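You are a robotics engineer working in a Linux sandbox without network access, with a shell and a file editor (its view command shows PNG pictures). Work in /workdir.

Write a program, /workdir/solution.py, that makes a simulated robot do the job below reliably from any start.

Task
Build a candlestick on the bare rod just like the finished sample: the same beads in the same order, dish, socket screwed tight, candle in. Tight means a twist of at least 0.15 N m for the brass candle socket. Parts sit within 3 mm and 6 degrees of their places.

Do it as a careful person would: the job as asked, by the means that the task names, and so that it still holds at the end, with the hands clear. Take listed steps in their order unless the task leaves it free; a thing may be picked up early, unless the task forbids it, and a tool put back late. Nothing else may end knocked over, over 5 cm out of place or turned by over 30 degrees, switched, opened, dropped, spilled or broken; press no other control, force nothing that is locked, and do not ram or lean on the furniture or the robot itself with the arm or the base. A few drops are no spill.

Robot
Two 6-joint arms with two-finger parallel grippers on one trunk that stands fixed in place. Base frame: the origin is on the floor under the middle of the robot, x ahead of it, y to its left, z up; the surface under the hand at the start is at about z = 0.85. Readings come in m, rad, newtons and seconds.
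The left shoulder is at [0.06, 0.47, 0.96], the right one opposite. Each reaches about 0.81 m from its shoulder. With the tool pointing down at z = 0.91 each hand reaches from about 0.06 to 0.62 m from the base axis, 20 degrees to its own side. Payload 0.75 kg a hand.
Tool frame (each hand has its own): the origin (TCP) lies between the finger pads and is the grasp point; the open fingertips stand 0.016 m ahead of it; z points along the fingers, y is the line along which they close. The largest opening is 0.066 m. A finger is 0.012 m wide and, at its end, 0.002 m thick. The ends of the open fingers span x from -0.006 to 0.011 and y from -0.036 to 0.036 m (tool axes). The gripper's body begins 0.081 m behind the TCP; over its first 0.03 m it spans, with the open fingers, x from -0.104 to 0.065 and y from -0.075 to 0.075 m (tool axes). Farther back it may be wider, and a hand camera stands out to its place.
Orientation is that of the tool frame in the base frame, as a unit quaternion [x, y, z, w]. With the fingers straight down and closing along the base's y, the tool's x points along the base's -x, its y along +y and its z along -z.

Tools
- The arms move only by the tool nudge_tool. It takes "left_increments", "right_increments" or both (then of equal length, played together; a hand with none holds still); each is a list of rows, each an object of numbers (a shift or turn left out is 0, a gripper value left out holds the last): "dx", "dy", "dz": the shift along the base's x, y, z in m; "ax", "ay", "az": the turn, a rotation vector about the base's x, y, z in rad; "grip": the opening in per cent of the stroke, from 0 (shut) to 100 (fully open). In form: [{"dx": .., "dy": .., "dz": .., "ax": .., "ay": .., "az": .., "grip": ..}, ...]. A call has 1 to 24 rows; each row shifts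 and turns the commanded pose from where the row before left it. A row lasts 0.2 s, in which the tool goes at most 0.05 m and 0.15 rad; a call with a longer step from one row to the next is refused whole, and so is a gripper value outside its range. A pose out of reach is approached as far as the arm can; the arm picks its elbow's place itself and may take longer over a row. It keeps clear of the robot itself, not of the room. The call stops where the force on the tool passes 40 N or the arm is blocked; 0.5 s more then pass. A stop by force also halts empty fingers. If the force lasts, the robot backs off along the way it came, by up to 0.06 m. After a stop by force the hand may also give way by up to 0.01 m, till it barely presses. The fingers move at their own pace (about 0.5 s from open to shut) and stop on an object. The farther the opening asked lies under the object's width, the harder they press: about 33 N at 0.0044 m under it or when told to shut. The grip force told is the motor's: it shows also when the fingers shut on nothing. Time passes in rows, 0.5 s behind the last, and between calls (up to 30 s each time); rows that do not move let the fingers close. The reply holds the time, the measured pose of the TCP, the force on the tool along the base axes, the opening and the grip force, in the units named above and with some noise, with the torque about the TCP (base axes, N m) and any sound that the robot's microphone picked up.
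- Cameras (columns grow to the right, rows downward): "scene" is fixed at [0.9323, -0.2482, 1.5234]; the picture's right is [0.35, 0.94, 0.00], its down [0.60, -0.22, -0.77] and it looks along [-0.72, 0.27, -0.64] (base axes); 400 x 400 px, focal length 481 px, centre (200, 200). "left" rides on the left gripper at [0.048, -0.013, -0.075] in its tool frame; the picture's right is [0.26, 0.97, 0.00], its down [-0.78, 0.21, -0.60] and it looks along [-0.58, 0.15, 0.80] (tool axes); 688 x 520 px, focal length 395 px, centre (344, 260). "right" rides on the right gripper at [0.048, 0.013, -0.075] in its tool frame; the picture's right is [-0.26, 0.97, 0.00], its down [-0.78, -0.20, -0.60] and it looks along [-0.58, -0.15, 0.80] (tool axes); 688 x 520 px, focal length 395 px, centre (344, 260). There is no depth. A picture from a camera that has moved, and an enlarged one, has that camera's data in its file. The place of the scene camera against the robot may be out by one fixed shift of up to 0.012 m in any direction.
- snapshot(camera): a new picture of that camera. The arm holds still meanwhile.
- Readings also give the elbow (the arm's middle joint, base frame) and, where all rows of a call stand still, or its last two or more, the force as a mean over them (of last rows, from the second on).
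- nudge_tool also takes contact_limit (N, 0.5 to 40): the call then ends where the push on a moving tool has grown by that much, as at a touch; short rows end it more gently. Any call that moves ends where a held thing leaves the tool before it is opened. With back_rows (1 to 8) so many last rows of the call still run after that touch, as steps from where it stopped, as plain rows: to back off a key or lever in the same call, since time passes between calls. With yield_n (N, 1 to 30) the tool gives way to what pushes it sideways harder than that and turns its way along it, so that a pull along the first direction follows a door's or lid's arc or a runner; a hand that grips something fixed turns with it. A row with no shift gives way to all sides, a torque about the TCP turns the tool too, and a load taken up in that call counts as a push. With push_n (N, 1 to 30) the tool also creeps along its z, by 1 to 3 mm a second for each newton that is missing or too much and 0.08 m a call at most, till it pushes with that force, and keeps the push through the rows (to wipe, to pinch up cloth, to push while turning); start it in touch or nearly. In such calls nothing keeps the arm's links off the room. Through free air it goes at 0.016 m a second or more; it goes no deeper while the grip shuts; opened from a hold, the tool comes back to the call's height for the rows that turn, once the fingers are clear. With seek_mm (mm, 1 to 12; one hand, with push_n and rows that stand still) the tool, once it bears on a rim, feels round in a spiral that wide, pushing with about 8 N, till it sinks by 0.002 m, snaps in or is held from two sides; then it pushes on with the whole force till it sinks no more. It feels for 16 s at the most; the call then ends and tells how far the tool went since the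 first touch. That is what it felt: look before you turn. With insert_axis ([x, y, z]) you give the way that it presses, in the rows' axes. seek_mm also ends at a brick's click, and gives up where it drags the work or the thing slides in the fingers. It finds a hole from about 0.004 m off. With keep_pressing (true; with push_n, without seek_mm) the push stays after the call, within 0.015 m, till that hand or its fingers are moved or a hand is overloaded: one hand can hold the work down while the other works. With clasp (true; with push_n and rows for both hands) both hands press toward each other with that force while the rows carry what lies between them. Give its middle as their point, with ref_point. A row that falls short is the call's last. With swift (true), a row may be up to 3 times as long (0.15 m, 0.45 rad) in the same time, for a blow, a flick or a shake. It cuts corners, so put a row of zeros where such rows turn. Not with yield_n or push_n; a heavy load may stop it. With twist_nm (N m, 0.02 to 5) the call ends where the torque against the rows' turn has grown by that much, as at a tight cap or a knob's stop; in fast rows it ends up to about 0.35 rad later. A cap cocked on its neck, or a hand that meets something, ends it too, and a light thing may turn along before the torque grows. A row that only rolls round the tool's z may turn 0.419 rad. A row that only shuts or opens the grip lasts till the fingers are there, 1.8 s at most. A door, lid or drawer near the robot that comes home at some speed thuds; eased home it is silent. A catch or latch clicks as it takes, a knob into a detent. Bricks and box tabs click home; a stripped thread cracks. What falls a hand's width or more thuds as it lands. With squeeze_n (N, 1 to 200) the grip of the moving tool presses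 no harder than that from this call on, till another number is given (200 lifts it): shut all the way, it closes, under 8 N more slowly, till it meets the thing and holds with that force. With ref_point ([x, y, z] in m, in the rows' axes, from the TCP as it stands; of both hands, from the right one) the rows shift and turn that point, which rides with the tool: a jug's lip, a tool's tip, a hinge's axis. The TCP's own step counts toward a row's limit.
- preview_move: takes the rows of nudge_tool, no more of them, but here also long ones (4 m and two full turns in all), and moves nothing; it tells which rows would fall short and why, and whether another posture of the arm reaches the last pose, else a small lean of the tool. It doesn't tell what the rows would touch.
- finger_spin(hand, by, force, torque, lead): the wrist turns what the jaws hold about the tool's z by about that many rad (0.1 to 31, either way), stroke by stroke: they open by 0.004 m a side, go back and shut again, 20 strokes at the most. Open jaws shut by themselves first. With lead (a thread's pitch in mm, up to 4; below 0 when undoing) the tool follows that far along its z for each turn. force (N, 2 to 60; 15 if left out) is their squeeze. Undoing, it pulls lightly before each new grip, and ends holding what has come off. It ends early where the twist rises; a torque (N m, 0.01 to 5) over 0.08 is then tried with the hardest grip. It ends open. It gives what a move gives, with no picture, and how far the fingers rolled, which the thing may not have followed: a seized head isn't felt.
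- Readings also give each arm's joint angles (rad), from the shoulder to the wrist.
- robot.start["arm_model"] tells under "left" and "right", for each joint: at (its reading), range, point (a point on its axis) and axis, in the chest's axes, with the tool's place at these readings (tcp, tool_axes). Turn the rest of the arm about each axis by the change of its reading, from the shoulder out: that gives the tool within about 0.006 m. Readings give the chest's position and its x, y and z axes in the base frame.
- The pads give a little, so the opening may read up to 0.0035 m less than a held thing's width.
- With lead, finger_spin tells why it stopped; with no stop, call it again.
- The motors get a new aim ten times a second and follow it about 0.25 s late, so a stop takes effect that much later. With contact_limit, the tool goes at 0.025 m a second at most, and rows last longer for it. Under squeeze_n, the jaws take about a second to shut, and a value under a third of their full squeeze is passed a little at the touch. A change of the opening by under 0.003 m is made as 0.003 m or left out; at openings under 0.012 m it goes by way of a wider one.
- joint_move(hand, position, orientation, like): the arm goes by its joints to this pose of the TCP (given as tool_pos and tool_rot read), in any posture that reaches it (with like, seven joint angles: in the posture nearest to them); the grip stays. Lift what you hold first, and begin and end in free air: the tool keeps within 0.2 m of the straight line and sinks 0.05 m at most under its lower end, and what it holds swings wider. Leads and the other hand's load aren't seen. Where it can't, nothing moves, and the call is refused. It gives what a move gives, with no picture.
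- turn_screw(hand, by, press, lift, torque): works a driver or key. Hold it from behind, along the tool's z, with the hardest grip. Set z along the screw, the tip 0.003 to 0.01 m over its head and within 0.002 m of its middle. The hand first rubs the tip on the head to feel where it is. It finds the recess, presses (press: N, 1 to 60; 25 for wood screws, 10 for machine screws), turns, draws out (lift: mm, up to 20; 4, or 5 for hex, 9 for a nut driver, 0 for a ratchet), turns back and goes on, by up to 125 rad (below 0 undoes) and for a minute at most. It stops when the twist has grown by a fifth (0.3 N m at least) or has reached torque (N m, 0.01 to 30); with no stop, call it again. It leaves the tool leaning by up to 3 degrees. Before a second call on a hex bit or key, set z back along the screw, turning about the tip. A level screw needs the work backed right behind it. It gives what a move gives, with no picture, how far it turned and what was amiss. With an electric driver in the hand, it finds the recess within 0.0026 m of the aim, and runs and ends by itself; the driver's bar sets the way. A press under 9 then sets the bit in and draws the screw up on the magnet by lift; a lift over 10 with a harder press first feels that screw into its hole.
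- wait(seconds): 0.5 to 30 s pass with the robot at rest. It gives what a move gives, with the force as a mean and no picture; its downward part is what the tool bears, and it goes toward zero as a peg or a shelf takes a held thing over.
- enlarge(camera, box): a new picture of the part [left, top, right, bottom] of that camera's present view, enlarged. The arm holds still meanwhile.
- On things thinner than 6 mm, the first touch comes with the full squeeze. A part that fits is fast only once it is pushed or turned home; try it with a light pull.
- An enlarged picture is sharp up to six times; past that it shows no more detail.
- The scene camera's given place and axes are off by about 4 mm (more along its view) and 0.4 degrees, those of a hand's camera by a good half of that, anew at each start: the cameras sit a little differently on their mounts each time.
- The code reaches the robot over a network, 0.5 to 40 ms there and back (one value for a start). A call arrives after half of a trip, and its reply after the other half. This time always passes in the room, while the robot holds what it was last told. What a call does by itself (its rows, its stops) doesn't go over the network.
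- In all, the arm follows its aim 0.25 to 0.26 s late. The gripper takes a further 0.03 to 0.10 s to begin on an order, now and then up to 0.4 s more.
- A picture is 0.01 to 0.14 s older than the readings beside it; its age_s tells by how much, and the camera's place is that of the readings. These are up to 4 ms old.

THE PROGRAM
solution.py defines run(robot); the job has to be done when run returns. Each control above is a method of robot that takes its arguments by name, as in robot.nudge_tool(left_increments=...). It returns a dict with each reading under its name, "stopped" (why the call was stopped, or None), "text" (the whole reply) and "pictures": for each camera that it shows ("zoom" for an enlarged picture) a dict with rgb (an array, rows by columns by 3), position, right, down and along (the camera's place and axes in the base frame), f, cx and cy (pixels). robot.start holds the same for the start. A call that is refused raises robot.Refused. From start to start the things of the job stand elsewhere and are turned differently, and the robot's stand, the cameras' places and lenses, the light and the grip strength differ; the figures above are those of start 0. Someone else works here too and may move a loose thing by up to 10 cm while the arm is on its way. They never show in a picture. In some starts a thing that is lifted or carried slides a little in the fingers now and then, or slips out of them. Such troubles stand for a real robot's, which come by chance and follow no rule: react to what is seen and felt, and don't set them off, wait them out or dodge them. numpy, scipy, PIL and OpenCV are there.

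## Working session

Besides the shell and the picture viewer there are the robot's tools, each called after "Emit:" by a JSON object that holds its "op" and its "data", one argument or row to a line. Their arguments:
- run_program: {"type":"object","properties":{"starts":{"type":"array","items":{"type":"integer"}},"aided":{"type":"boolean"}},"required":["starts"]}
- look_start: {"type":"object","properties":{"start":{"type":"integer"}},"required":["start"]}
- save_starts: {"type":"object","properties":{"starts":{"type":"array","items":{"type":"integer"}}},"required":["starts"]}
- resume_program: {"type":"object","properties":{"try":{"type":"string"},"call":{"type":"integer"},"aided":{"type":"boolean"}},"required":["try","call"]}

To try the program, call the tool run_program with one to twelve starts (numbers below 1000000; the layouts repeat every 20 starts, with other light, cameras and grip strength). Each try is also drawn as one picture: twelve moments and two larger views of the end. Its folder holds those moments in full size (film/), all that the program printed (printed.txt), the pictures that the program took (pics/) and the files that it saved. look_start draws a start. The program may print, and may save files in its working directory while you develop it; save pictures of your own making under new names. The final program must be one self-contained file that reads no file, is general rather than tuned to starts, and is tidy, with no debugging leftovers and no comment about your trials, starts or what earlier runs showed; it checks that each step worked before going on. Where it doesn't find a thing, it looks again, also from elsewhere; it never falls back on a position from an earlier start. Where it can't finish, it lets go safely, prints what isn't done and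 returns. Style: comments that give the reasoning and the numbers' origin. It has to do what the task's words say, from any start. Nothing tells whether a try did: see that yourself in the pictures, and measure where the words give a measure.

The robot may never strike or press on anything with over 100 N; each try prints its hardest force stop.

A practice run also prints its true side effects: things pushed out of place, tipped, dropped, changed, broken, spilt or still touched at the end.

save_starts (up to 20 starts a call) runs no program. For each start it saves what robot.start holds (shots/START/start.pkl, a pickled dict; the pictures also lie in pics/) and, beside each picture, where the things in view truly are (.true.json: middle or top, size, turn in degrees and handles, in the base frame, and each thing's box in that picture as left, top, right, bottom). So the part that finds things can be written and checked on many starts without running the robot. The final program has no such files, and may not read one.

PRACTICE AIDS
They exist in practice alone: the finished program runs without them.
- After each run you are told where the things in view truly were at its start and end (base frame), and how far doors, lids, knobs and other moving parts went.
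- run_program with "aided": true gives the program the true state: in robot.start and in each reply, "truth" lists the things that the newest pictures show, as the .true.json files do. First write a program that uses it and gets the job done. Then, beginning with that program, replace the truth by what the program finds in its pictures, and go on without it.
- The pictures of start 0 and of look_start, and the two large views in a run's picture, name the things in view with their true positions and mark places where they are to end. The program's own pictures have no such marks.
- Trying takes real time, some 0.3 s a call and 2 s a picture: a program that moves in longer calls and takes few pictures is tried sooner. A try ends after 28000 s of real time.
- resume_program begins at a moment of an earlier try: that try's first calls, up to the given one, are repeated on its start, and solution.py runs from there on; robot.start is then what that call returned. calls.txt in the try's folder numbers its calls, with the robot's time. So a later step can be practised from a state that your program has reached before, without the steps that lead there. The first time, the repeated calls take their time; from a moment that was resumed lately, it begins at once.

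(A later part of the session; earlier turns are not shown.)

```bash
cd /workdir && cat src/p3_arm.py src/p4_plan.py
```

```text
# ----------------------------------------------------------------------------------------
# The arms: geometry, the errors of their readings, and moving against joint friction.
# ----------------------------------------------------------------------------------------

TIP = 0.016                     # the fingertips stand this far ahead of the TCP
OPEN = 0.066
ROW = ("dx", "dy", "dz", "ax", "ay", "az")
JOINTS = [0, 1, 3, 4, 5, 6]     # of the seven readings, the third is a dummy
# The hands' cameras in the tool's frame: the described places, to a tenth of a millimetre.
CAMERA_PLACE = {"left": np.array([0.0477, -0.0125, -0.0749]), "right": np.array([0.0477, 0.0125, -0.0749])}
# Half the width of each joint's dead band (rad), measured by moving it to and fro.
DEAD_BAND = np.array([2.5, 18, 8, 3, 4, 3]) * 0.001
# How far each joint rests below its command (rad per N m of the arm's own weight), and how
# stiffly it presses (N m per rad); both from commands set against readings.
SAG = np.array([0, 3.3, 1.3, 8, 5, 0]) * 0.001
STIFFNESS = np.array([70, 165, 240, 18, 58, 12])


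def about(axis, a):
    """Rotation matrices about y (1) or z (2), for an array of angles."""
    i, j = (axis + 1) % 3, (axis + 2) % 3
    R = np.zeros(np.shape(a) + (3, 3))
    R[..., axis, axis] = 1
    R[..., i, i] = R[..., j, j] = np.cos(a)
    R[..., j, i] = np.sin(a)
    R[..., i, j] = -np.sin(a)
    return R


def tool_axes(yaw, tilt):
    """Fingers down and closing level, then tipped by `tilt` toward the heading `yaw`."""
    return about(2, yaw) @ about(1, np.pi - np.asarray(tilt))


def wrap(a):
    return (a + np.pi) % (2 * np.pi) - np.pi


def picture_axes(picture):
    return Rotation.from_matrix(np.c_[picture["right"], picture["down"], picture["along"]]).as_matrix()


def finger_bodies(width):
    """Each finger as two convex bodies (tool frame): from its tip to its knee, and on to its root.

    The corners are fitted to the fingers' outlines in the hands' pictures.
    """
    bodies = []
    for side in (-1, 1):
        tip = [(x, y, TIP) for x in (-0.001, 0.0093) for y in (0, 0.002)]
        knee = [(x, y, -0.040) for x in (-0.022, 0.027) for y in (0.002, 0.025)]
        root = [(x, y, z) for y in (0.002, 0.028)
                for x, z in ((-0.027, -0.055), (0.036, -0.046), (0.036, -0.060), (-0.02, -0.081), (0.02, -0.081))]
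        for body in (tip + knee, knee + root):
            bodies.append((np.array(body) + [0, width / 2, 0]) * [1, side, 1])
    return bodies


class Arm:
    """One arm. Its joint angles q are: heading, upper arm's lean, elbow, roll, pitch, roll.

    "Read" poses are those that the motors tell; p and R are the true ones, in the frame in
    which the table is level at TABLE.
    """

    # How large the errors tend to be: joint offsets (6, rad), give under weight (4, rad per
    # N m), the camera's turn (3, rad), the shoulder's shift (3, m), the camera's shift (3, m).
    SPREAD = 0.001 * np.array([20, 8, 12, 40, 20, 40, 0.3, 1.5, 2, 5, 4, 4, 2, 3, 3, 2, 2, 2, 2])

    def __init__(self, robot, name):
        self.robot, self.name, self.other = robot, name, None
        start, model = robot.start, robot.start["arm_model"][name]
        chest = np.array(start["chest position"])
        points = np.array(model["point"])[JOINTS] + chest
        tcp = np.array(model["tcp"]) + chest
        self.shoulder = points[1]
        self.links = np.linalg.norm([points[2] - points[1], points[4] - points[2], tcp - points[4]], axis=1)
        q = self.joints_for(tcp, np.array(model["tool_axes"]).T)[0]
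        self.signs = np.sign(np.sum(self.jacobian(q)[3:].T * np.array(model["axis"])[JOINTS], axis=1))
        self.zero = q - self.signs * np.array(model["at"])[JOINTS]
        self.limits = np.sort(self.zero[:, None] + self.signs[:, None] * np.array(model["range"])[JOINTS])

        picture = start["pictures"][name]
        R = Rotation.from_quat(start[name + "_tool_rot"]).as_matrix()
        self.white = white_of(picture["rgb"])
        self.camera_axes = R.T @ picture_axes(picture)
        # The TCP's reading and the camera's place differ by a fixed bias of a millimetre or so.
        self.bias = start[name + "_tool_pos"] - (picture["position"] - R @ CAMERA_PLACE[name])
        self.errors, self.calibrated = np.zeros(len(self.SPREAD)), False
        self.lead = np.zeros(6)         # where each joint's command lies in its dead band
        self.readings = 1
        self.load = None                # the Thing in the fingers, in the tool's frame
        self.push = 0.0                 # the force with which it is to press down
        self.note(start)
        # The commanded pose can't be read. It follows the rows exactly, and where it began
        # is averaged from the places at which the joints come to rest.
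        self.command, self.rests = self.pose_for(self.q + self.strain(self.q)), 1
        self.open_view = self.view_of(picture)

    # --- geometry

    def chain(self, q):
        """Elbow, wrist, TCP, and the frames after the forearm, its roll, and at the tool."""
        q = np.asarray(q)
        heading = about(2, q[..., 0])
        elbow = self.shoulder + self.links[0] * (heading @ about(1, q[..., 1]))[..., 2]
        forearm = heading @ about(1, q[..., 1] + q[..., 2])
        wrist = elbow + self.links[1] * forearm[..., 2]
        rolled = forearm @ about(2, q[..., 3])
        R = rolled @ about(1, q[..., 4]) @ about(2, q[..., 5])
        return elbow, wrist, wrist + self.links[2] * R[..., 2], forearm, rolled, R

    def pose_for(self, q):
        chain = self.chain(q)
        return chain[2], chain[5]

    def jacobian(self, q):
        elbow, wrist, p, forearm, rolled, R = self.chain(q)
        axes = np.array([UP, forearm[:, 1], forearm[:, 1], forearm[:, 2], rolled[:, 1], R[:, 2]])
        return np.vstack([np.cross(axes, p - [self.shoulder, self.shoulder, elbow, wrist, wrist, wrist]).T, axes.T])

    def joints_for(self, p, R):
        """Joint angles (elbow up) for a pose, and the length by which the arm could still stretch."""
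        a, b, c = self.links
        d = p - c * R[..., 2] - self.shoulder
        far = np.linalg.norm(d, axis=-1)
        heading = np.arctan2(d[..., 1], d[..., 0])
        bend = np.arccos(np.clip((far ** 2 - a * a - b * b) / (2 * a * b), -1, 1))
        lean = np.arccos(d[..., 2] / far) - np.arctan2(b * np.sin(bend), a + b * np.cos(bend))
        W = np.swapaxes(about(2, heading) @ about(1, lean + bend), -1, -2) @ R
        return np.stack([heading, lean, bend, np.arctan2(W[..., 1, 2], W[..., 0, 2]),
                         np.arccos(np.clip(W[..., 2, 2], -1, 1)),
                         np.arctan2(W[..., 2, 1], -W[..., 2, 0])], axis=-1), a + b - far

    def weight(self, q):
        """The torque of the arm's own weight about each joint."""
        elbow, wrist, _, forearm, rolled, R = self.chain(q)
        # The links as point masses (kg), as usual for an arm of this size.
        upper = (0.8, 0.3 * self.shoulder + 0.7 * elbow)
        lower = (0.7, (elbow + wrist) / 2)
        hand = (0.9, wrist + 0.08 * R[..., 2] - 0.015 * R[..., 0])
        torques = [sum(np.sum(np.cross(at - pivot, -9.81 * mass * UP) * axis, -1) for mass, at in masses)
                   for pivot, axis, masses in ((self.shoulder, forearm[..., 1], (upper, lower, hand)),
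                                               (elbow, forearm[..., 1], (lower, hand)),
                                               (wrist, forearm[..., 2], (hand,)),
                                               (wrist, rolled[..., 1], (hand,)))]
        return np.stack([0 * torques[0], *torques, 0 * torques[0]], -1)

    def joint_errors(self, q, errors):
        """True minus read joint angles: a fixed offset, and a give in step with the weight's torque."""
        return errors[:6] + self.weight(q) * np.r_[0, errors[6:10], 0]

    def strain(self, q):
        """How far the commands have to lie off these joint angles to bear the arm and to push."""
        return -SAG * self.weight(q) - self.push * self.jacobian(q)[2] / STIFFNESS

    def true_pose(self, p, R, errors=None):
        """Where the tool truly is when it is read at p, R."""
        errors = self.errors if errors is None else errors
        q = self.joints_for(p, R)[0]
        (p0, R0), (p1, R1) = self.pose_for(q), self.pose_for(q + self.joint_errors(q, errors))
        return p + p1 - p0 + errors[13:16], R1 @ np.swapaxes(R0, -1, -2) @ R

    def read_joints(self, p, R):
        """The joint readings at which the tool is truly at p, R."""
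        true = self.joints_for(p - self.errors[13:16], R)[0]
        return true - self.joint_errors(true - self.joint_errors(true, self.errors), self.errors)

    def camera_pose(self, p, R, errors=None):
        """The camera's true place and axes when the tool is read at p, R."""
        errors = self.errors if errors is None else errors
        p, R = self.true_pose(p, R, errors)
        return p + R @ (CAMERA_PLACE[self.name] + errors[16:]), R @ turn(errors[10:13]) @ self.camera_axes

    # --- readings and pictures

    def note(self, reply):
        n = self.name
        self.q = self.zero + self.signs * np.array(reply[n + "_joint angles"])[JOINTS]
        self.width = reply[n + "_gripper_width"]
        self.force = np.array(reply.get(n + "_mean force", reply[n + "_ft_force"]))  #DEV
        self.twist = reply[n + "_wrist_torque"][2]      # what resists a clockwise turn
        # The joints tell the tool's orientation with less noise than its own reading has,
        # once their zeros have been averaged from many readings.
        p = reply[n + "_tool_pos"] - self.bias
        self.readings += 1
        drift = wrap(self.joints_for(p, Rotation.from_quat(reply[n + "_tool_rot"]).as_matrix())[0] - self.q)
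        self.zero += drift / min(self.readings, 30)
        self.set_read(p, self.pose_for(self.q + drift / min(self.readings, 30))[1])
        return reply

    def set_read(self, p, R):
        self.read = p, R
        self.p, self.R = self.true_pose(p, R)

    def pose(self):
        """The tool's present place, yaw and tilt."""
        yaw = self.facing(self.p, np.arctan2(-self.R[0, 1], self.R[1, 1]))
        return np.r_[self.p, yaw, np.arctan2(self.R[:2, 2] @ [np.cos(yaw), np.sin(yaw)], -self.R[2, 2])]

    def heading(self, places):
        """The direction in which these places lie from the shoulder."""
        return np.arctan2(places[..., 1] - self.shoulder[1], places[..., 0] - self.shoulder[0])

    def facing(self, place, yaw):
        """The same yaw, counted so that the wrist is turned by under half a turn."""
        return self.heading(place) + wrap(yaw - self.heading(place))

    def grip_tilt(self):
        """The tilt at which the load is upright."""
        return np.arctan2(-self.load.axis[0], -self.load.axis[2])

    def view_of(self, picture):
        R = picture_axes(picture) @ self.camera_axes.T
        self.set_read(picture["position"] - R @ CAMERA_PLACE[self.name], R)
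        view = View(picture, self, self.read)
        for body in finger_bodies(self.width):
            view.block(self.p + body @ self.R.T, view.f * 0.009)
        view.keep()
        return view

    def look(self):
        """A picture, once the arm has come to rest: pictures are a little older than readings."""
        self.rest()
        return self.view_of(self.robot.snapshot(camera=self.name)["pictures"][self.name])

    def would_see(self, poses, points):
        """From each pose, which points the camera would see past the open fingers, and how far off."""
        R = tool_axes(poses[:, 3], poses[:, 4])
        local = (points - poses[:, None, :3]) @ R - CAMERA_PLACE[self.name]
        local = local @ self.camera_axes
        pixels = self.open_view.centre + self.open_view.f * local[..., :2] / np.maximum(local[..., 2:], 0.001)
        # 25 px from the fingers and the picture's edge leave room for a part and for errors.
        free = cv2.erode(self.open_view.kept, np.ones((51, 51)), borderValue=0)
        return pick(free, np.clip(pixels, -9, 9000)) > 0.5, np.linalg.norm(local, axis=2)

    def bodies(self):
        """The arm as convex bodies, for what it hides from the other cameras."""
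        boxes = [grid((-0.036, 0.036), (-0.075, 0.075), (-0.081, -0.12)),
                 grid((-0.104, 0.065), (-0.03, 0.03), (-0.07, -0.15))]
        elbow, wrist = self.chain(self.q)[:2]
        cube = grid(*[(-0.035, 0.035)] * 3)
        links = [np.vstack([a + cube, b + cube]) for a, b in ((elbow, wrist), (wrist, (wrist + self.p) / 2))]
        return [self.p + body @ self.R.T for body in finger_bodies(self.width) + boxes] + links

    # --- moving

    def send(self, rows, **options):
        try:
            reply = self.note(self.robot.nudge_tool(**{self.name + "_increments": rows}, **options))
        except self.robot.Refused as refusal:
            raise Setback(str(refusal))
        if reply["stopped"]:            # the robot then takes both measured poses as its commands
            for arm in (self, self.other):
                arm.note(reply)
                arm.command, arm.rests, arm.push, arm.lead = arm.read, 2, 0.0, np.zeros(6)
            raise Setback(reply["stopped"])
        for row in rows:
            step = np.array([row.get(key, 0) for key in ROW])
            self.command = self.command[0] + step[:3], turn(step[3:]) @ self.command[1]

    def steer(self, changes):
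        """Takes the joints' commands through these changes from where they are, a row or more each."""
        p, R = self.pose_for(self.joints_for(*self.command)[0] + np.vstack([np.zeros(6), changes]))
        rows = []
        for shift, twist in zip(np.diff(p, axis=0), rotvec(R[1:] @ np.swapaxes(R[:-1], 1, 2))):
            n = int(max(np.linalg.norm(shift) / 0.048, np.linalg.norm(twist) / 0.145)) + 1
            rows += [dict(zip(ROW, (np.r_[shift, twist] / n).tolist()))] * n
        for i in range(0, len(rows), 24):
            self.send(rows[i:i + 24])

    def press(self, force):
        """Changes the force with which the tool presses on what it rests on.

        The shoulder does the pushing, once its command has crossed its dead band.
        """
        before, self.push = self.strain(self.q) + self.lead, force
        self.lead[1] = DEAD_BAND[1]
        self.steer(np.arange(1, 5)[:, None] / 4 * (self.strain(self.q) + self.lead - before))

    def rest(self, seconds=0.5):
        self.note(self.robot.wait(seconds=seconds))

    def grip(self, width, **options):
        self.send([{"grip": float(np.clip(100 * width / OPEN, 0, 100))}], **options)

    def follow(self, changes, least, bound=False):
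        """Takes the joints through these changes from their present angles, one row each.

        A joint stays put till its command has crossed its dead band, so the command leads
        by that much, wherever the joint is to go farther than `least`. A `bound` hand goes
        as the thing in its fingers lets it, so its readings tell nothing of the bands.
        """
        start = self.q.copy()
        lead, turning_point, commands = self.lead.copy(), np.zeros(6), [self.lead.copy()]
        for change, ahead in zip(changes, np.vstack([changes[1:], changes[-1:]])):
            way = np.sign(ahead - turning_point) * (np.abs(ahead - turning_point) > least)
            lead = np.where(way != 0, way * DEAD_BAND, lead)
            turning_point = np.where(way != 0, ahead, turning_point)
            commands.append(change + lead)
        strains = [self.strain(start + change) - self.strain(start) for change in changes]
        self.steer(np.array(commands[1:]) - commands[0] + strains)
        if bound:
            self.lead = lead
            return
        # A joint that slid has its command at the band's edge; one that didn't is short of it.
        moved = self.q - start
        slid = (np.abs(changes).max(axis=0) > 0.03) | (moved * lead > 0.002 * DEAD_BAND)
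        short = np.clip(commands[-1] - moved, -0.9 * DEAD_BAND, 0.9 * DEAD_BAND)
        self.lead = np.where(slid, np.sign(lead) * DEAD_BAND, short)
        if slid[1] and slid[2] and np.abs(changes[-1, :5]).max() > 0.1:
            self.rests += 1
            (p, R), count = self.command, min(self.rests, 15)
            p1, R1 = self.pose_for(self.joints_for(*self.read)[0] + self.lead + self.strain(self.q))
            self.command = p + (p1 - p) / count, turn(rotvec(R1 @ R.T) / count) @ R

    def through(self, p, R):
        """Takes the tool through these true poses; a joint isn't troubled for under 0.0015 rad."""
        q = np.unwrap(np.vstack([self.joints_for(*self.read)[0], self.read_joints(p, R)]), axis=0)
        changes = q[1:] - q[0]
        self.follow(changes * (np.abs(changes).max(axis=0) > 0.0015), 0.0015)

    def straight(self, p, R=None, step=0.02):
        """Moves the tool on a straight line, in rows of about `step`."""
        twist = np.zeros(3) if R is None else rotvec(R @ self.R.T)
        n = int(max(np.linalg.norm(p - self.p) / step, np.linalg.norm(twist) / (5 * step))) + 1
        s = np.arange(1, n + 1)[:, None] / n
        self.through(self.p + s * (p - self.p), turn(s * twist) @ self.R)

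    def adjust(self, shift, twist, upright, shoulder=True):
        """A small move, by those joints that make it most surely.

        Taking up a dead band jolts the tool by about a fifth of the band, and a joint's travel
        is good to a sixth, so it can be better to leave a joint alone. `upright` weighs an
        error in height against one to the side; 0.02 rad weigh as much as 1 mm.
        """
        weights = np.array([1, 1, upright, 0.05, 0.05, 0.02])
        J, wanted = self.jacobian(self.q) * weights[:, None], np.r_[shift, twist] * weights
        options_by_cost = []
        for free in itertools.product((0, 1), {0, shoulder}, *[(0, 1)] * 4):
            K = J * free
            change = np.linalg.solve(K.T @ K + np.diag(np.sum(J ** 2, axis=0)) / 400, K.T @ wanted)
            doubt = free * (np.abs(np.sign(change) * DEAD_BAND - self.lead) / 10 + np.abs(change) / 6 + 0.0003)
            options_by_cost.append((np.sum((J @ change - wanted) ** 2) + np.sum((J * doubt) ** 2), change))
        change = min(options_by_cost, key=lambda option: option[0])[1]
        self.glide(change, np.linalg.norm(shift))

    def glide(self, change, length):
        """Changes the joint angles evenly, at 15 mm a second."""
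        n = int(length / 0.003) + 2
        self.follow(np.arange(1, n + 1)[:, None] / n * change, 0.0002)

    def sink(self, distance):
        """Lowers the tool by the shoulder alone. At the rod's height that is nearly straight down."""
        self.glide(-distance / self.jacobian(self.q)[2, 1] * np.eye(6)[1], abs(distance))

    def line_up(self, p, R, near=0.0008, tries=6):
        """Brings the tool to where the shoulder alone will take it down through p."""
        for _ in range(tries):
            arc = self.jacobian(self.q)[:3, 1]
            shift = p - self.p - (p - self.p)[2] * arc / arc[2]
            if flat(shift) < near:
                break
            self.adjust(shift, rotvec(R @ self.R.T), upright=0.25, shoulder=False)

    def settle(self, p, R, near=0.001, height=0.002, level=0.015, tries=5):
        """Corrects what a move has left over, till the tool is this near its aim."""
        for _ in range(tries):
            shift, twist = p - self.p, rotvec(R @ self.R.T)
            if flat(shift) < near and abs(shift[2]) < height and flat(twist) < level:
                break
            self.adjust(shift, twist, upright=near / height)


def box_around(picture, t, R, points):
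    """The box of a camera's view, in its own proportions, that holds these points."""
    size = np.array(picture["rgb"].shape[1::-1], float)
    local = (np.reshape(points, (-1, 3)) - t) @ R
    u = [picture["cx"], picture["cy"]] + picture["f"] * local[:, :2] / np.maximum(local[:, 2:], 0.01)
    half = size / 2 * np.clip((np.ptp(u, axis=0) / size).max(), 1 / 6, 1)      # sharp up to six times
    middle = np.clip((u.min(0) + u.max(0)) / 2, half, size - half)
    return np.r_[middle - half, middle + half].round(1).tolist()


# ----------------------------------------------------------------------------------------
# Keeping clear: the room is a list of upright cylinders (x, y, radius, top), the hand a
# cloud of points, the arm's links a row of balls. A pose is (x, y, z, yaw, tilt).
# ----------------------------------------------------------------------------------------

LINK_RADIUS = 0.045
RANDOM = np.random.default_rng(0)       # for trial ways, so that a second search tries new ones


def hand_points(width):
    """Points over the gripper's surface, some 12 mm apart (tool frame), by its described sizes."""
    points = [grid(np.linspace(-0.036, 0.036, 6), np.linspace(-0.075, 0.075, 11), (-0.081, -0.11)),     # rail
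              grid((-0.104, -0.084, -0.064), (-0.025, 0, 0.025), (-0.081, -0.11, -0.14)),               # block
              grid((0.042, 0.065), (-0.025, 0, 0.025), (-0.068, -0.095))]                               # camera
    for body in finger_bodies(width)[::2]:
        for s in (0, 0.15, 0.3, 0.5, 0.75, 1, 1.25):
            corners = body[:4] + s * (body[4:] - body[:4])
            points += [corners, (corners[:2] + corners[2:]) / 2]
    for body in finger_bodies(width)[1::2]:
        points.append(body[4:])
    return np.vstack(points)


def cloud_of(arm, width=None):
    """The hand's points with those of its load."""
    points = hand_points(arm.width if width is None else width)
    return points if arm.load is None else np.vstack([points, arm.load.points()])


def gap_to(points, cylinders):
    """Distance from each set of points (n x m x 3) to the nearest cylinder."""
    if not len(cylinders):
        return np.full(len(points), 1.0)
    x, y, radius, top = np.array(cylinders, np.float32).T
    points = points.astype(np.float32)[..., None]
    beside = np.hypot(points[..., 0, :] - x, points[..., 1, :] - y) - radius
    above = points[..., 2, :] - top
    gap = np.hypot(np.maximum(beside, 0), np.maximum(above, 0)) + np.minimum(np.maximum(beside, above), 0)
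    return gap.min(axis=(1, 2))


def reach_margin(arm, poses):
    """How much reach each pose leaves (m; below 0 there is none), a joint's last 0.1 rad as 0.01 m."""
    poses = np.atleast_2d(poses)
    q, stretch = arm.joints_for(poses[:, :3], tool_axes(poses[:, 3], poses[:, 4]))
    room = np.minimum(q - arm.limits[:, 0], arm.limits[:, 1] - q)[:, [0, 1, 3, 4, 5]].min(axis=1)
    # The wrist must not come near straight, where its two rolls whirl round.
    return np.min([stretch, 0.1 * room + 0.002, 0.1 * (q[:, 4] - 0.3)], axis=0)


def link_balls(arm, q):
    """The middles of the balls that cover forearm and wrist, for each set of joint angles."""
    elbow, wrist, tcp = (point[:, None] for point in arm.chain(q)[:3])
    s = np.linspace(0, 1, 7)[:, None]
    return np.concatenate([elbow + s * (wrist - elbow), wrist + s[1:3] * 1.2 * (tcp - wrist)], axis=1)


def clearance(arm, poses, cloud, cylinders):
    """The least distance from hand, load and arm to the things on the table, for each pose."""
    poses = np.atleast_2d(poses)
    R = tool_axes(poses[:, 3], poses[:, 4])
    return np.minimum(gap_to(poses[:, None, :3] + cloud @ np.swapaxes(R, 1, 2), cylinders),
                      gap_to(link_balls(arm, arm.joints_for(poses[:, :3], R)[0]), cylinders) - LINK_RADIUS)


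def skyline(arm):
    """The upper side of an arm with a tilted hand, as cylinders for the other arm to keep clear of."""
    points = hand_points(arm.width)
    return ([(x, y, 0.008, z) for x, y, z in arm.p + points[points[:, 0] < -0.03] @ arm.R.T]
            + [(x, y, LINK_RADIUS, z + LINK_RADIUS) for x, y, z in link_balls(arm, arm.q[None])[0]])


def between(corners, step):
    """Poses along the legs between corners, the first left out; a radian counts as 0.25 m."""
    poses = []
    for a, b in zip(corners[:-1], corners[1:]):
        n = int(max(np.linalg.norm((b - a)[:3]), 0.25 * np.linalg.norm((b - a)[3:])) / step) + 1
        poses.append(a + np.arange(1, n + 1)[:, None] / n * (b - a))
    return np.vstack(poses)


def find_way(arm, start, goal, cloud, cylinders, floor, least):
    """The corners of a way that rises to `floor`, crosses and comes down with `least` room; or None."""
    ends = np.array([start, goal])
    end_gaps = clearance(arm, ends, cloud, cylinders)
    end_reach = reach_margin(arm, ends).min()

    def room_on(corners):
        poses = between(corners, 0.012)
        if reach_margin(arm, poses).min() < min(0.008, end_reach - 0.002):
            return 0
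        # An end may lie near a thing; from there the room only has to grow with the distance.
        away = np.linalg.norm(poses[:, None, :3] - ends[:, :3], axis=2)
        funnel = (end_gaps - 0.002 + 0.2 * np.maximum(away - 0.012, 0)).min(axis=1)
        gaps = clearance(arm, poses, cloud, cylinders)
        return gaps[gaps < funnel].min(initial=1)

    def length(way):
        return np.linalg.norm(np.diff(way, axis=0) * [1, 1, 1, 0.1, 0.1], axis=1).sum() + 0.02 * len(way)

    def roomiest(ways):
        """The shortest with 25 mm of room, which covers what the arm trails and sags; else the roomiest."""
        best, most = None, least
        for way in sorted(ways, key=length):
            room = room_on(way)
            if room > most:
                best, most = way, room + 0.001
            if room > 0.025:
                break
        return best

    def raised(pose, z, back=0.0):
        return np.r_[pose[:2] + back * unit((arm.shoulder - pose[:3])[:2]), max(z, pose[2]), pose[3:]]

    def way_up(end):
        if end[2] >= floor:
            return [end]
        ways = [[end, raised(end, floor, back)] for back in (0, 0.04, 0.08)]
        for _ in range(150):
            aside = end + RANDOM.normal(size=5) * [0.04, 0.04, 0, 0.2, 0.1] + RANDOM.uniform(0, 0.06) * np.eye(5)[2]
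            ways.append([end, aside, raised(aside, floor, RANDOM.choice([0, 0.05]))])
        return roomiest(ways)

    if np.linalg.norm(goal[:3] - start[:3]) < 0.08 and room_on(ends) > 0.025:
        return [start, goal]
    up, down = way_up(start), way_up(goal)
    if up is None or down is None:
        return None
    a, b = up[-1], down[-1]
    ways = [[a, b]] + [[a, raised(a, z, back), raised(b, z, back), b]
                       for z in floor + np.arange(4) * 0.04 for back in (0, 0.06)]
    for _ in range(200):
        via = raised((a + b) / 2 + RANDOM.normal(size=5) * [0.09, 0.12, 0.06, 0.4, 0.15], floor)
        ways += [[a, via, b], [a, raised(a, via[2], 0.04), via, raised(b, via[2], 0.04), b]]
    over = roomiest(ways)
    return over and up[:-1] + over + down[-2::-1]


def travel(arm, way, step=0.024):
    """Goes along a way by `step` a row, slower into each corner so that the lagging arm doesn't cut it."""
    poses = []
    for a, b in zip(way[:-1], way[1:]):
        leg = between([a, b], step)
        last = leg[-2] if len(leg) > 1 else a
        if np.abs(b - a).max() > 1e-6:
            poses += [leg[:-1], last + np.array([[0.55], [0.87], [1]]) * (b - last)]
    if poses:
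        poses = np.vstack(poses)
        arm.through(poses[:, :3], tool_axes(poses[:, 3], poses[:, 4]))
```

```bash
cd /workdir && cat src/p5_room.py
```

```text
# ----------------------------------------------------------------------------------------
# The room: what stands where, and the calibration of arms and cameras against it.
# ----------------------------------------------------------------------------------------

# The heights of the rod and the sample are measured in pictures, like the parts' sizes.
FOOT_TOP = TABLE + SHAPES["foot"].height
ROD_TOP = TABLE + 0.1778
ROD_RADIUS = 0.003
STACK_TOP = TABLE + 0.164       # the beads fill the rod up to here; the rest is for dish and socket
SAMPLE_TOP = TABLE + 0.262
# The socket drops 4 mm on to the rod before its thread takes; six turns of 1 mm seat it.
SOCKET_LOOSE, SOCKET_HOME = ROD_TOP - 0.004, ROD_TOP - 0.010
CANDLE_DEPTH = 0.018            # the sample's candle stands this deep in its socket
LOOSE = BEADS + ("candle", "socket", "dish")


class Overview:
    """The fixed camera."""

    # Its errors as described: the shift against the robot (m), and the turn (rad).
    SPREAD = np.array([0.008] * 3 + [0.006] * 3)

    def __init__(self, robot):
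        self.robot, self.picture = robot, robot.start["pictures"]["scene"]
        self.white = white_of(self.picture["rgb"])
        self.read = np.array(self.picture["position"]), picture_axes(self.picture)
        self.errors, self.calibrated = np.zeros(6), False

    def camera_pose(self, t, R, errors=None):
        errors = self.errors if errors is None else errors
        return t + errors[:3], turn(errors[3:]) @ R

    def look(self):
        return View(self.robot.snapshot(camera="scene")["pictures"]["scene"], self, self.read)

    def look_at(self, points):
        box = box_around(self.picture, *self.camera_pose(*self.read), points)
        return View(self.robot.enlarge(camera="scene", box=box)["pictures"]["zoom"], self, self.read)


class Thing:
    """Something that rests on the table, as last seen."""

    def __init__(self, kind, centre, axis=UP):
        self.kind, self.shape, self.centre, self.axis = kind, SHAPES[kind], np.array(centre), axis
        # Before it is measured: it rests on the table, but the candle may stand in its block.
        self.guess = np.r_[centre[:2], self.shape.rest(axis)]
        self.doubt = [0.1, 0.1, 0.005 if kind == "candle" else 0.0001]
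        self.unsure = False     # it may have fallen over, and has been seen only from afar
        self.tried = []         # the ways in which a hand has set out to take it

    def upright(self):
        return self.axis is UP

    def points(self):
        return circles(self.shape.profile, self.centre, self.axis, 16).reshape(-1, 3)

    def cylinder(self):
        points = self.points()
        radius = np.linalg.norm(points[:, :2] - self.centre[:2], axis=1).max()
        return (*self.centre[:2], radius, points[:, 2].max())


def column(x, y, radius, top, bottom=TABLE):
    """The corners of an upright cylinder."""
    return circles([(radius, bottom), (radius, top)], np.array([x, y, 0]), UP, 16).reshape(-1, 3)


def in_work_area(centres):
    """Where a hand could get at a thing: the described reach, and 0.1 m more for a tilted hand."""
    x, y = centres[..., 0], centres[..., 1]
    return (x > 0.15) & (x < 0.72) & (np.abs(y) < 0.62)


def near(centre, radius):
    return lambda centres: np.linalg.norm(centres[..., :2] - centre[:2], axis=-1) < radius


def toppled_axes(shape):
    """Ways in which a part may lie after a fall, 30 degrees apart. Flat parts drop on a face."""
    leans = [np.pi / 2] if shape.height > shape.radius else []
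    leans += [1.1, 0.65] if shape is BALL else [0.9] if shape is SHAPES["socket"] else []     # 0.9: on its cone
    return [np.r_[np.sin(lean) * np.cos(a), np.sin(lean) * np.sin(a), np.cos(lean)]
            for lean in leans for a in np.arange(12) * np.pi / 6]


def search(view, kind, allowed, count=3, axis=UP):
    """Fits of a part at the likeliest places, each with a merit from 0 to 1, the best first.

    With a calibrated camera the part has to rest on the table, which tests its size.
    """
    fits, shape = [], SHAPES[kind]
    lean = 0.004 if axis is UP else 0.25 if shape is BALL else (0.01, 0.01, 0.25)
    raised = kind == "candle" and axis is UP        # it may stand in its block
    for centre, _ in candidates(view, kind, allowed, count, axis):
        if view.camera.calibrated:
            shift = (0.02, 0.02, 0.005 if raised else 0.0015)
            fit = fit_part(view, kind, centre, axis, shift, lean, 0.003 if axis is UP else 0.006)
        else:
            fit = fit_part(view, kind, centre, axis, 0.02, 0.04, 0.006)
        inside, outside, _ = np.ravel(match(view, kind, fit.centre[None], fit.axis))
        colour = np.clip(1.5 * inside - 0.6 * outside * (kind not in GREY), 0, 1)
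        fit.merit = fit.support * min(1, fit.seen / 0.5) * colour
        if shape is BALL:               # its outline hardly tells which way up it is
            fit.merit *= 0.75 + 0.25 * fit.hole
        # Its direction is known far better than its distance, which the table's height gives.
        if not (view.camera.calibrated and raised):
            fit.centre = view.t + (fit.centre - view.t) * (centre[2] - view.t[2]) / (fit.centre[2] - view.t[2])
        if axis is UP:
            fit.axis = UP
        fits.append(fit)
    return sorted(fits, key=lambda fit: -fit.merit)


def along_axis(view, image, places, heights, offsets):
    """An image's values over places on the table (places x heights), averaged over offsets to the side."""
    places = np.atleast_2d(places) * [1, 1, 0]
    side = np.cross(UP, unit((view.t - places) * [1, 1, 0]))
    return np.mean([pick(image, view.project((places + offset * side)[:, None] + heights[:, None] * UP))
                    for offset in offsets], axis=0)


def rod_likeness(view, kind, places, heights, beside):
    """How much each place looks like having a thin brass rod over it."""
    left, middle, right = (along_axis(view, view.like(kind), places, heights, (d - 0.001, d, d + 0.001))
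                           for d in (-beside, 0, beside))
    return np.clip(middle - np.maximum(left, right), 0, 1).mean(axis=1)


def fit_rod(view, xy, bottom):
    """Fits the rod's bare part, from a height up; the fit's centre is the tip."""
    length = (ROD_TOP - bottom) / MM
    shape = Shape([(3, 0), (3, length - 1.2), (1.9, length)])
    tip = np.r_[xy[:2], ROD_TOP]
    shifts = np.arange(-0.008, 0.008, 0.0003)
    places = tip + shifts[:, None] * unit(np.cross(UP, tip - view.t))
    likeness = rod_likeness(view, "rod", places, np.linspace(bottom, ROD_TOP, 20), 0.0045)
    tip = places[np.argmax(np.convolve(likeness, np.ones(7), "same") * np.exp(-(shifts / 0.012) ** 2) - np.abs(shifts))]

    def edges_at(centre, axis, reach):
        points, normals, sorts = model_edges(view, shape, centre - shape.height / 2 * axis, axis, inner=False)
        real = (centre - points) @ axis < shape.height - 0.0005     # its lower end is no edge
        return points[real], normals[real], sorts[real]

    return fit_edges(view, "rod", edges_at, tip, UP, [0.0015] * 3 + [0.006] * 3, 0.0022 * view.f / view.depth(tip))


def likely_feet(view, level, allowed):
    """Places where a grey disc lies under beads that reach up to `level`, and a bare rod above."""
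    places = grid(np.arange(0.15, 0.72, 0.004), np.arange(-0.62, 0.62, 0.004), [(TABLE + FOOT_TOP) / 2])
    places = places[allowed(places)]
    heights = np.linspace(FOOT_TOP + 0.005, ROD_TOP - 0.02, 14)
    beaded, bare = heights[heights < level], heights[heights > level + 0.01]
    coloured = np.max([view.like(kind) for kind in BEADS if kind != "black"], axis=0)
    scores = np.zeros(len(places))
    for i in np.array_split(np.arange(len(places)), 4):
        if len(beaded):
            scores[i] += along_axis(view, coloured, places[i], beaded, (-0.012, 0, 0.012)).sum(axis=1)
        if len(bare):
            scores[i] += rod_likeness(view, "far rod", places[i], bare, 0.009) * len(bare)
    best = np.argsort(-scores)[:1500]
    inside, _, contrast = match(view, "foot", places[best], blur=3)
    return peaks(places[best], scores[best] / len(heights) * inside * contrast, 0.03, 0.03, 3)


def read_beads(view, foot):
    """The beads on a candlestick from the bottom up, or None where they don't add up.

    Each colour is sought along the axis as the camera sees it. There is one loose bead of
    each colour, so the colours that show most clearly are taken till the rod is full.
    """
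    slope = (view.t[2] - TABLE - 0.1) / flat(view.t - foot)
    # Seen from above, a bead's front covers the axis lower down than the bead sits.
    heights = np.arange(FOOT_TOP - 0.012 * slope, STACK_TOP - 0.028 * slope, 0.0005)
    found = []
    for kind in BEADS:
        like = along_axis(view, view.like(kind), foot, heights, (-0.008, -0.004, 0.004, 0.008))[0]
        like = np.convolve(like, np.ones(13) / 13, "same")          # over 6 mm, half the thinnest bead
        found.append((like.max(), heights[like > 0.9 * like.max()].mean() if like.max() else 0, kind))
    order, level = [], FOOT_TOP
    for clearness, height, kind in sorted(found, reverse=True):
        if clearness > 0.2 and level < STACK_TOP - 0.004:
            order.append((height, kind))
            level += SHAPES[kind].height
    return [kind for _, kind in sorted(order)] if abs(level - STACK_TOP) < 0.004 else None


class Sighting:
    """The direction in which a camera saw a thing's middle."""

    def __init__(self, view, thing, fit):
        self.camera, self.read, self.thing = view.camera, view.read, thing
        local = (fit.centre - view.t) @ view.R
        self.bearing = local[:2] / local[2]
        # An outline gives its middle to a third of a pixel, and its model is good to 0.15 mm.
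        self.doubt = np.hypot(0.3 / view.f, 0.00015 / local[2]) / (fit.support * fit.seen)


def calibrate(cameras, sightings):
    """Finds the errors of arms and cameras, and the things' places, that suit all sightings.

    Gauss-Newton steps, in which sightings that miss count ever less: they are mistakes, or
    the thing has been moved.
    """
    things = list(dict.fromkeys(s.thing for s in sightings))
    first = np.cumsum([0] + [len(camera.errors) for camera in cameras])
    spread = np.concatenate([camera.SPREAD for camera in cameras] + [thing.doubt for thing in things])
    for width in (100, 25, 8, 3, 2, 2):
        known = np.concatenate([camera.errors for camera in cameras] + [thing.centre - thing.guess for thing in things])
        normal, pull = np.diag(spread ** -2.0), -known / spread ** 2
        for camera, column in zip(cameras, first):
            own = [s for s in sightings if s.camera is camera]
            if not own:
                continue
            read = [np.array(part) for part in zip(*(s.read for s in own))]
            centres, bearings, doubts = map(np.array, zip(*((s.thing.centre, s.bearing, [s.doubt]) for s in own)))

            def misses(change, shift):
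                t, R = camera.camera_pose(*read, camera.errors + change)
                local = np.einsum("ni,nij->nj", centres + shift - t, R)
                return (local[:, :2] / local[:, 2:] - bearings) / doubts

            miss, slopes = misses(0, 0), np.zeros((len(own), 2, len(spread)))
            for i, change in enumerate(np.eye(len(camera.errors)) * 1e-5):
                slopes[:, :, column + i] = (misses(change, 0) - miss) / 1e-5
            places = first[-1] + 3 * np.array([things.index(s.thing) for s in own])
            for i, shift in enumerate(np.eye(3) * 1e-5):
                slopes[np.arange(len(own)), :, places + i] = (misses(0, shift) - miss) / 1e-5
            weighted = slopes / (1 + np.sum(miss ** 2, axis=1) / width ** 2)[:, None, None]
            normal += weighted.reshape(-1, len(spread)).T @ slopes.reshape(-1, len(spread))
            pull -= weighted.reshape(-1, len(spread)).T @ miss.ravel()
            if width == 2: log_misses(camera, own, miss)  #DEV
        step = np.linalg.solve(normal, pull)
        for camera, change in zip(cameras, np.split(step, first[1:])):
            camera.errors = camera.errors + change
        for thing, shift in zip(things, step[first[-1]:].reshape(-1, 3)):
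            thing.centre = thing.centre + shift


class Room:
    """What is known of the table, kept up to date from every picture."""

    def __init__(self, robot):
        self.arms = left, right = [Arm(robot, name) for name in HANDS]
        left.other, right.other = right, left
        self.scene = Overview(robot)
        self.things = {}        # the loose parts on the table and the block, by kind
        self.cups = []
        self.missed = []        # what a hand came for and didn't find
        self.foot = self.sample = None
        self.built = []         # the kinds on the rod, from the bottom up
        self.socket_level = SOCKET_LOOSE    # the height of the socket's bottom on the rod
        self.steadier = None    # the arm that holds the foot down
        self.ground = None      # the outline of the places at which things were found
        self.sightings = []

    # --- what stands in the way

    def level(self):
        """The height on which the next bead comes to rest."""
        return FOOT_TOP + sum(SHAPES[kind].height for kind in self.built if kind in BEADS)

    def seat(self, kind):
        """Where the middle of the next part comes to rest."""
        bottom = {"socket": self.socket_level, "candle": self.top()[2] - CANDLE_DEPTH}.get(kind, self.level())
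        return np.r_[self.foot.centre[:2], bottom + SHAPES[kind].height / 2]

    def top(self):
        """Where the next part goes on: the rod's tip, or the socket's mouth."""
        height = self.socket_level + SHAPES["socket"].height if "socket" in self.built else ROD_TOP
        return np.r_[self.foot.centre[:2], height]

    def fit_top(self, view, guess):
        if "socket" in self.built:
            half = SHAPES["socket"].height / 2 * UP
            fit = fit_part(view, "socket", guess - half, UP, (0.004, 0.004, 0.002), 0.006, 0.005)
            fit.centre = fit.centre + half
            return fit
        return fit_rod(view, guess, max(ROD_TOP - 0.04, self.level() + 0.005))

    def candlestick(self):
        """The work so far, as cylinders."""
        if self.foot is None:
            return []
        x, y = self.foot.centre[:2]
        parts = [self.foot.cylinder(), (x, y, ROD_RADIUS, ROD_TOP), (x, y, 0.025, self.level())]
        tops = {"dish": self.level() + 0.009, "socket": ROD_TOP + 0.032, "candle": SAMPLE_TOP}
        return parts + [(x, y, SHAPES[kind].radius, top) for kind, top in tops.items() if kind in self.built]

    def the_sample(self):
        if self.sample is None:
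            return []
        x, y = self.sample.centre[:2]
        return [self.sample.cylinder(), (x, y, 0.028, ROD_TOP), (x, y, 0.014, SAMPLE_TOP)]

    def obstacles(self, without=None):
        others = [thing.cylinder() for thing in [*self.things.values(), *self.cups] if thing is not without]
        others += self.the_sample() + (skyline(self.steadier) if self.steadier else [])
        return others + ([] if without is self.foot else self.candlestick())

    def hide_arms(self, view):
        for arm in self.arms:
            for body in arm.bodies():
                view.block(body, view.f * (0.0015 if arm.calibrated else 0.006))
        view.keep()
        return view

    def hide_known(self, view, kind, centre=None):
        """Leaves free only what can be this kind: what other things show is theirs.

        Where the part's place is known, things behind it can't hide it.
        """
        view.clear()
        bodies = [thing.points() for thing in [*self.things.values(), *self.cups] if thing.kind != kind]
        bodies += [column(*cylinder) for cylinder in self.the_sample() + self.candlestick()]
        for body in bodies:
            if centre is None or flat(body.mean(axis=0) - view.t) < flat(centre - view.t):
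                view.block(body)
        return view

    # --- finding things

    def overview(self):
        return self.hide_arms(self.scene.look())

    def close_up(self, view, centre, radius, height):
        """The fixed camera's view enlarged about a place; a hand's view is near enough as it is."""
        if view.camera is not self.scene:
            view.clear()
            return view
        around = column(*centre[:2], radius + 0.022, centre[2] + 0.55 * height, centre[2] - 0.55 * height)
        return self.hide_arms(self.scene.look_at(around))

    def find_foot(self, view, level, other=None, area=in_work_area, least=0.5):
        """The foot whose beads reach up to `level`, leaving out the other foot, or None.

        A foot in plain view has a merit of over 0.5; clutter has up to 0.35.
        """
        def allowed(places):
            return area(places) & (True if other is None else ~near(other.centre, 0.09)(places))

        view.clear()
        for centre, _ in likely_feet(view, level, allowed):
            close = self.close_up(view, centre, 0.057, SHAPES["foot"].height)
            close.block(column(*centre[:2], 0.02 if level > FOOT_TOP else ROD_RADIUS, ROD_TOP, FOOT_TOP))
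            fits = search(close, "foot", near(centre, 0.035), 2)
            if fits: log("  find foot", fits[0].centre * 1e3, "merit %.2f" % fits[0].merit)  #DEV
            if fits and fits[0].merit > least:
                return Thing("foot", fits[0].centre)
        return None

    def find_part(self, view, kind, fallen=False):
        """Tries the likeliest places of a view in close-ups; tells whether the part is found."""
        def allowed(places):        # where a hand has twice found nothing, the fixed camera is misled
            errors = sum(near(thing.centre, 0.03)(places) for thing in self.missed if thing.kind == kind)
            return in_work_area(places) & ((errors < 2) | (view.camera is not self.scene))

        self.things.pop(kind, None)
        shape, best, least = SHAPES[kind], None, 0.35 if view.camera is self.scene else 0.5
        axes = toppled_axes(shape) if fallen else []
        self.hide_known(view, kind)
        places = [place for axis in [UP] + axes[:6] for place in candidates(view, kind, allowed, 3, axis)]
        for centre, _ in places and peaks(*map(np.array, zip(*places)), 1.5 * shape.radius, 0, 3):
            close = self.close_up(view, centre, 0.05 if axes else 1.1 * shape.radius, shape.height)
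            self.hide_known(close, kind, centre)
            for axis in [UP] + axes:
                for fit in search(close, kind, near(centre, 0.05 if axes else 0.02), 1, axis):
                    log("  find", kind, fit.centre * 1e3, fit.axis * 100, "merit %.2f" % fit.merit)  #DEV
                    # Among so many toppled poses some suit by chance, so they have to suit better.
                    merit = fit.merit if axis is UP else 1.5 * fit.merit - 0.55
                    if merit > least and allowed(fit.centre):
                        best, least = (close, fit), merit
                if axis is UP and least > 0.85:
                    break
            if least > 0.8:
                break
        if best:
            self.record(kind, *best)
            self.things[kind].unsure = bool(axes) and view.camera is self.scene
        return bool(best)

    def find_cups(self, view):
        self.cups = []
        self.hide_known(view, "cup")
        for _ in range(6):
            for centre, score in candidates(view, "cup", lambda centres: centres[:, 0] > 0.3, 1):
                if score > 0.3:
                    self.cups.append(Thing("cup", centre))
                    view.block(self.cups[-1].points(), 2)

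    def record(self, kind, view, fit):
        """Notes a sighting. A thing has been moved if it lies 3 mm and half a degree off that line of sight."""
        thing = self.things.get(kind)
        if thing and view.camera.calibrated:
            way = thing.centre - view.t
            if np.linalg.norm(np.cross(way, unit(fit.centre - view.t))) > 0.003 + 0.009 * np.linalg.norm(way):
                thing = None
        if thing is None:
            thing = self.things[kind] = Thing(kind, fit.centre, fit.axis)
        if not thing.upright():
            thing.centre, thing.axis = fit.centre, fit.axis
        elif fit.support > 0.6 and fit.seen > 0.55:
            self.sightings.append(Sighting(view, thing, fit))

    def survey(self):
        """Finds whatever isn't yet measured well, the things with the plainest colours first."""
        view, measured = self.overview(), {sighting.thing for sighting in self.sightings}
        self.find_cups(view)
        for kind in LOOSE:
            if self.things.get(kind) not in measured:
                self.find_part(view, kind)
        for centre, _ in candidates(self.hide_known(view, "block"), "block", in_work_area, 1):
            self.things["block"] = Thing("block", centre)
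        found = [*self.things.values(), self.foot, self.sample]
        self.ground = cv2.convexHull(np.float32([thing.centre[:2] for thing in found]))

    def follow_foot(self, view, foot, level, other):
        """A candlestick's foot: the same, unless the view shows that it has been moved."""
        view.clear()
        view.block(column(*foot.centre[:2], 0.025, ROD_TOP, FOOT_TOP))
        fit = fit_part(view, "foot", foot.centre, UP, (0.004, 0.004, 0.001), 0.002, 0.006)
        if fit.support < 0.85 or flat(fit.centre - foot.centre) > 0.002: log("  stands seen %.2f sup %.2f" % (fit.seen, fit.support), (fit.centre - foot.centre) * 1e3)  #DEV
        if fit.seen < 0.3 or (fit.support > 0.75 and flat(fit.centre - foot.centre) < 0.003):
            return foot
        # It goes 0.1 m at most, and there a hand may hide part of it.
        found = self.find_foot(view, level, other, near(foot.centre, 0.13), least=0.3)
        return found if found and flat(found.centre - foot.centre) > 0.003 else foot

    def check(self):
        """Finds anew what has left its place; returns how far the farthest thing has gone."""
        view, before = self.overview(), (self.sample, self.foot)
        self.sample = self.follow_foot(view, self.sample, STACK_TOP, self.foot)
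        self.foot = self.follow_foot(view, self.foot, self.level(), self.sample)
        moves = [flat(now.centre - then.centre) for now, then in zip((self.sample, self.foot), before)]
        for kind, thing in list(self.things.items()):
            if kind in LOOSE:
                self.hide_known(view, kind, thing.centre)
                fit = fit_part(view, kind, thing.centre, thing.axis, 0.001, 0.002, 0.005)
                inside = match(view, kind, thing.centre[None], thing.axis)[0][0]
                if inside < 0.35 and fit.seen > 0.3: log("  check", kind, "seen %.2f sup %.2f inside %.2f" % (fit.seen, fit.support, inside), (fit.centre - thing.centre) * 1e3)  #DEV
                if fit.seen > 0.6 and inside < 0.35:
                    found = self.find_part(view, kind, fallen=not thing.upright())
                    moves.append(flat(self.things[kind].centre - thing.centre) if found else np.inf)
        return max(moves)

    def shows_seated(self, view, kind):
        """Whether a view shows this part in its place on the candlestick."""
        shape, seat = SHAPES[kind], self.seat(kind)
        view = self.close_up(view, seat, shape.radius, shape.height)
        fit = fit_part(view, kind, seat, UP, 0.003, 0.02, 0.004)
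        inside, miss = match(view, kind, fit.centre[None], fit.axis)[0][0], fit.centre - seat
        log("   seated sup %.2f seen %.2f inside %.2f" % (fit.support, fit.seen, inside), miss * 1e3, "lean %.3f" % angle(fit.axis, UP))  #DEV
        return fit.seen > 0.5 and fit.support > 0.5 and inside > 0.35 and abs(miss[2]) < 0.003 and flat(miss) < 0.006

    # --- looking with the hands

    def observe(self, view, kinds):
        """Looks for known things in a hand's view, and improves the calibration by them.

        An arm that isn't calibrated yet may see them 60 mm off their places.
        """
        fits, rough = {}, not view.camera.calibrated
        for kind in kinds:
            thing = self.things.get(kind)
            if thing and view.shows(thing.centre, -60 * rough):
                if not rough:
                    self.hide_known(view, kind, thing.centre)
                for fit in search(view, kind, near(thing.centre, 0.06 if rough else 0.015), 1, thing.axis):
                    if fit.merit > 0.55:
                        self.record(kind, view, fit)
                        fits[kind] = fit
        calibrate([*self.arms, self.scene], self.sightings)
        for arm in self.arms:
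            arm.set_read(*arm.read)
        return fits
```

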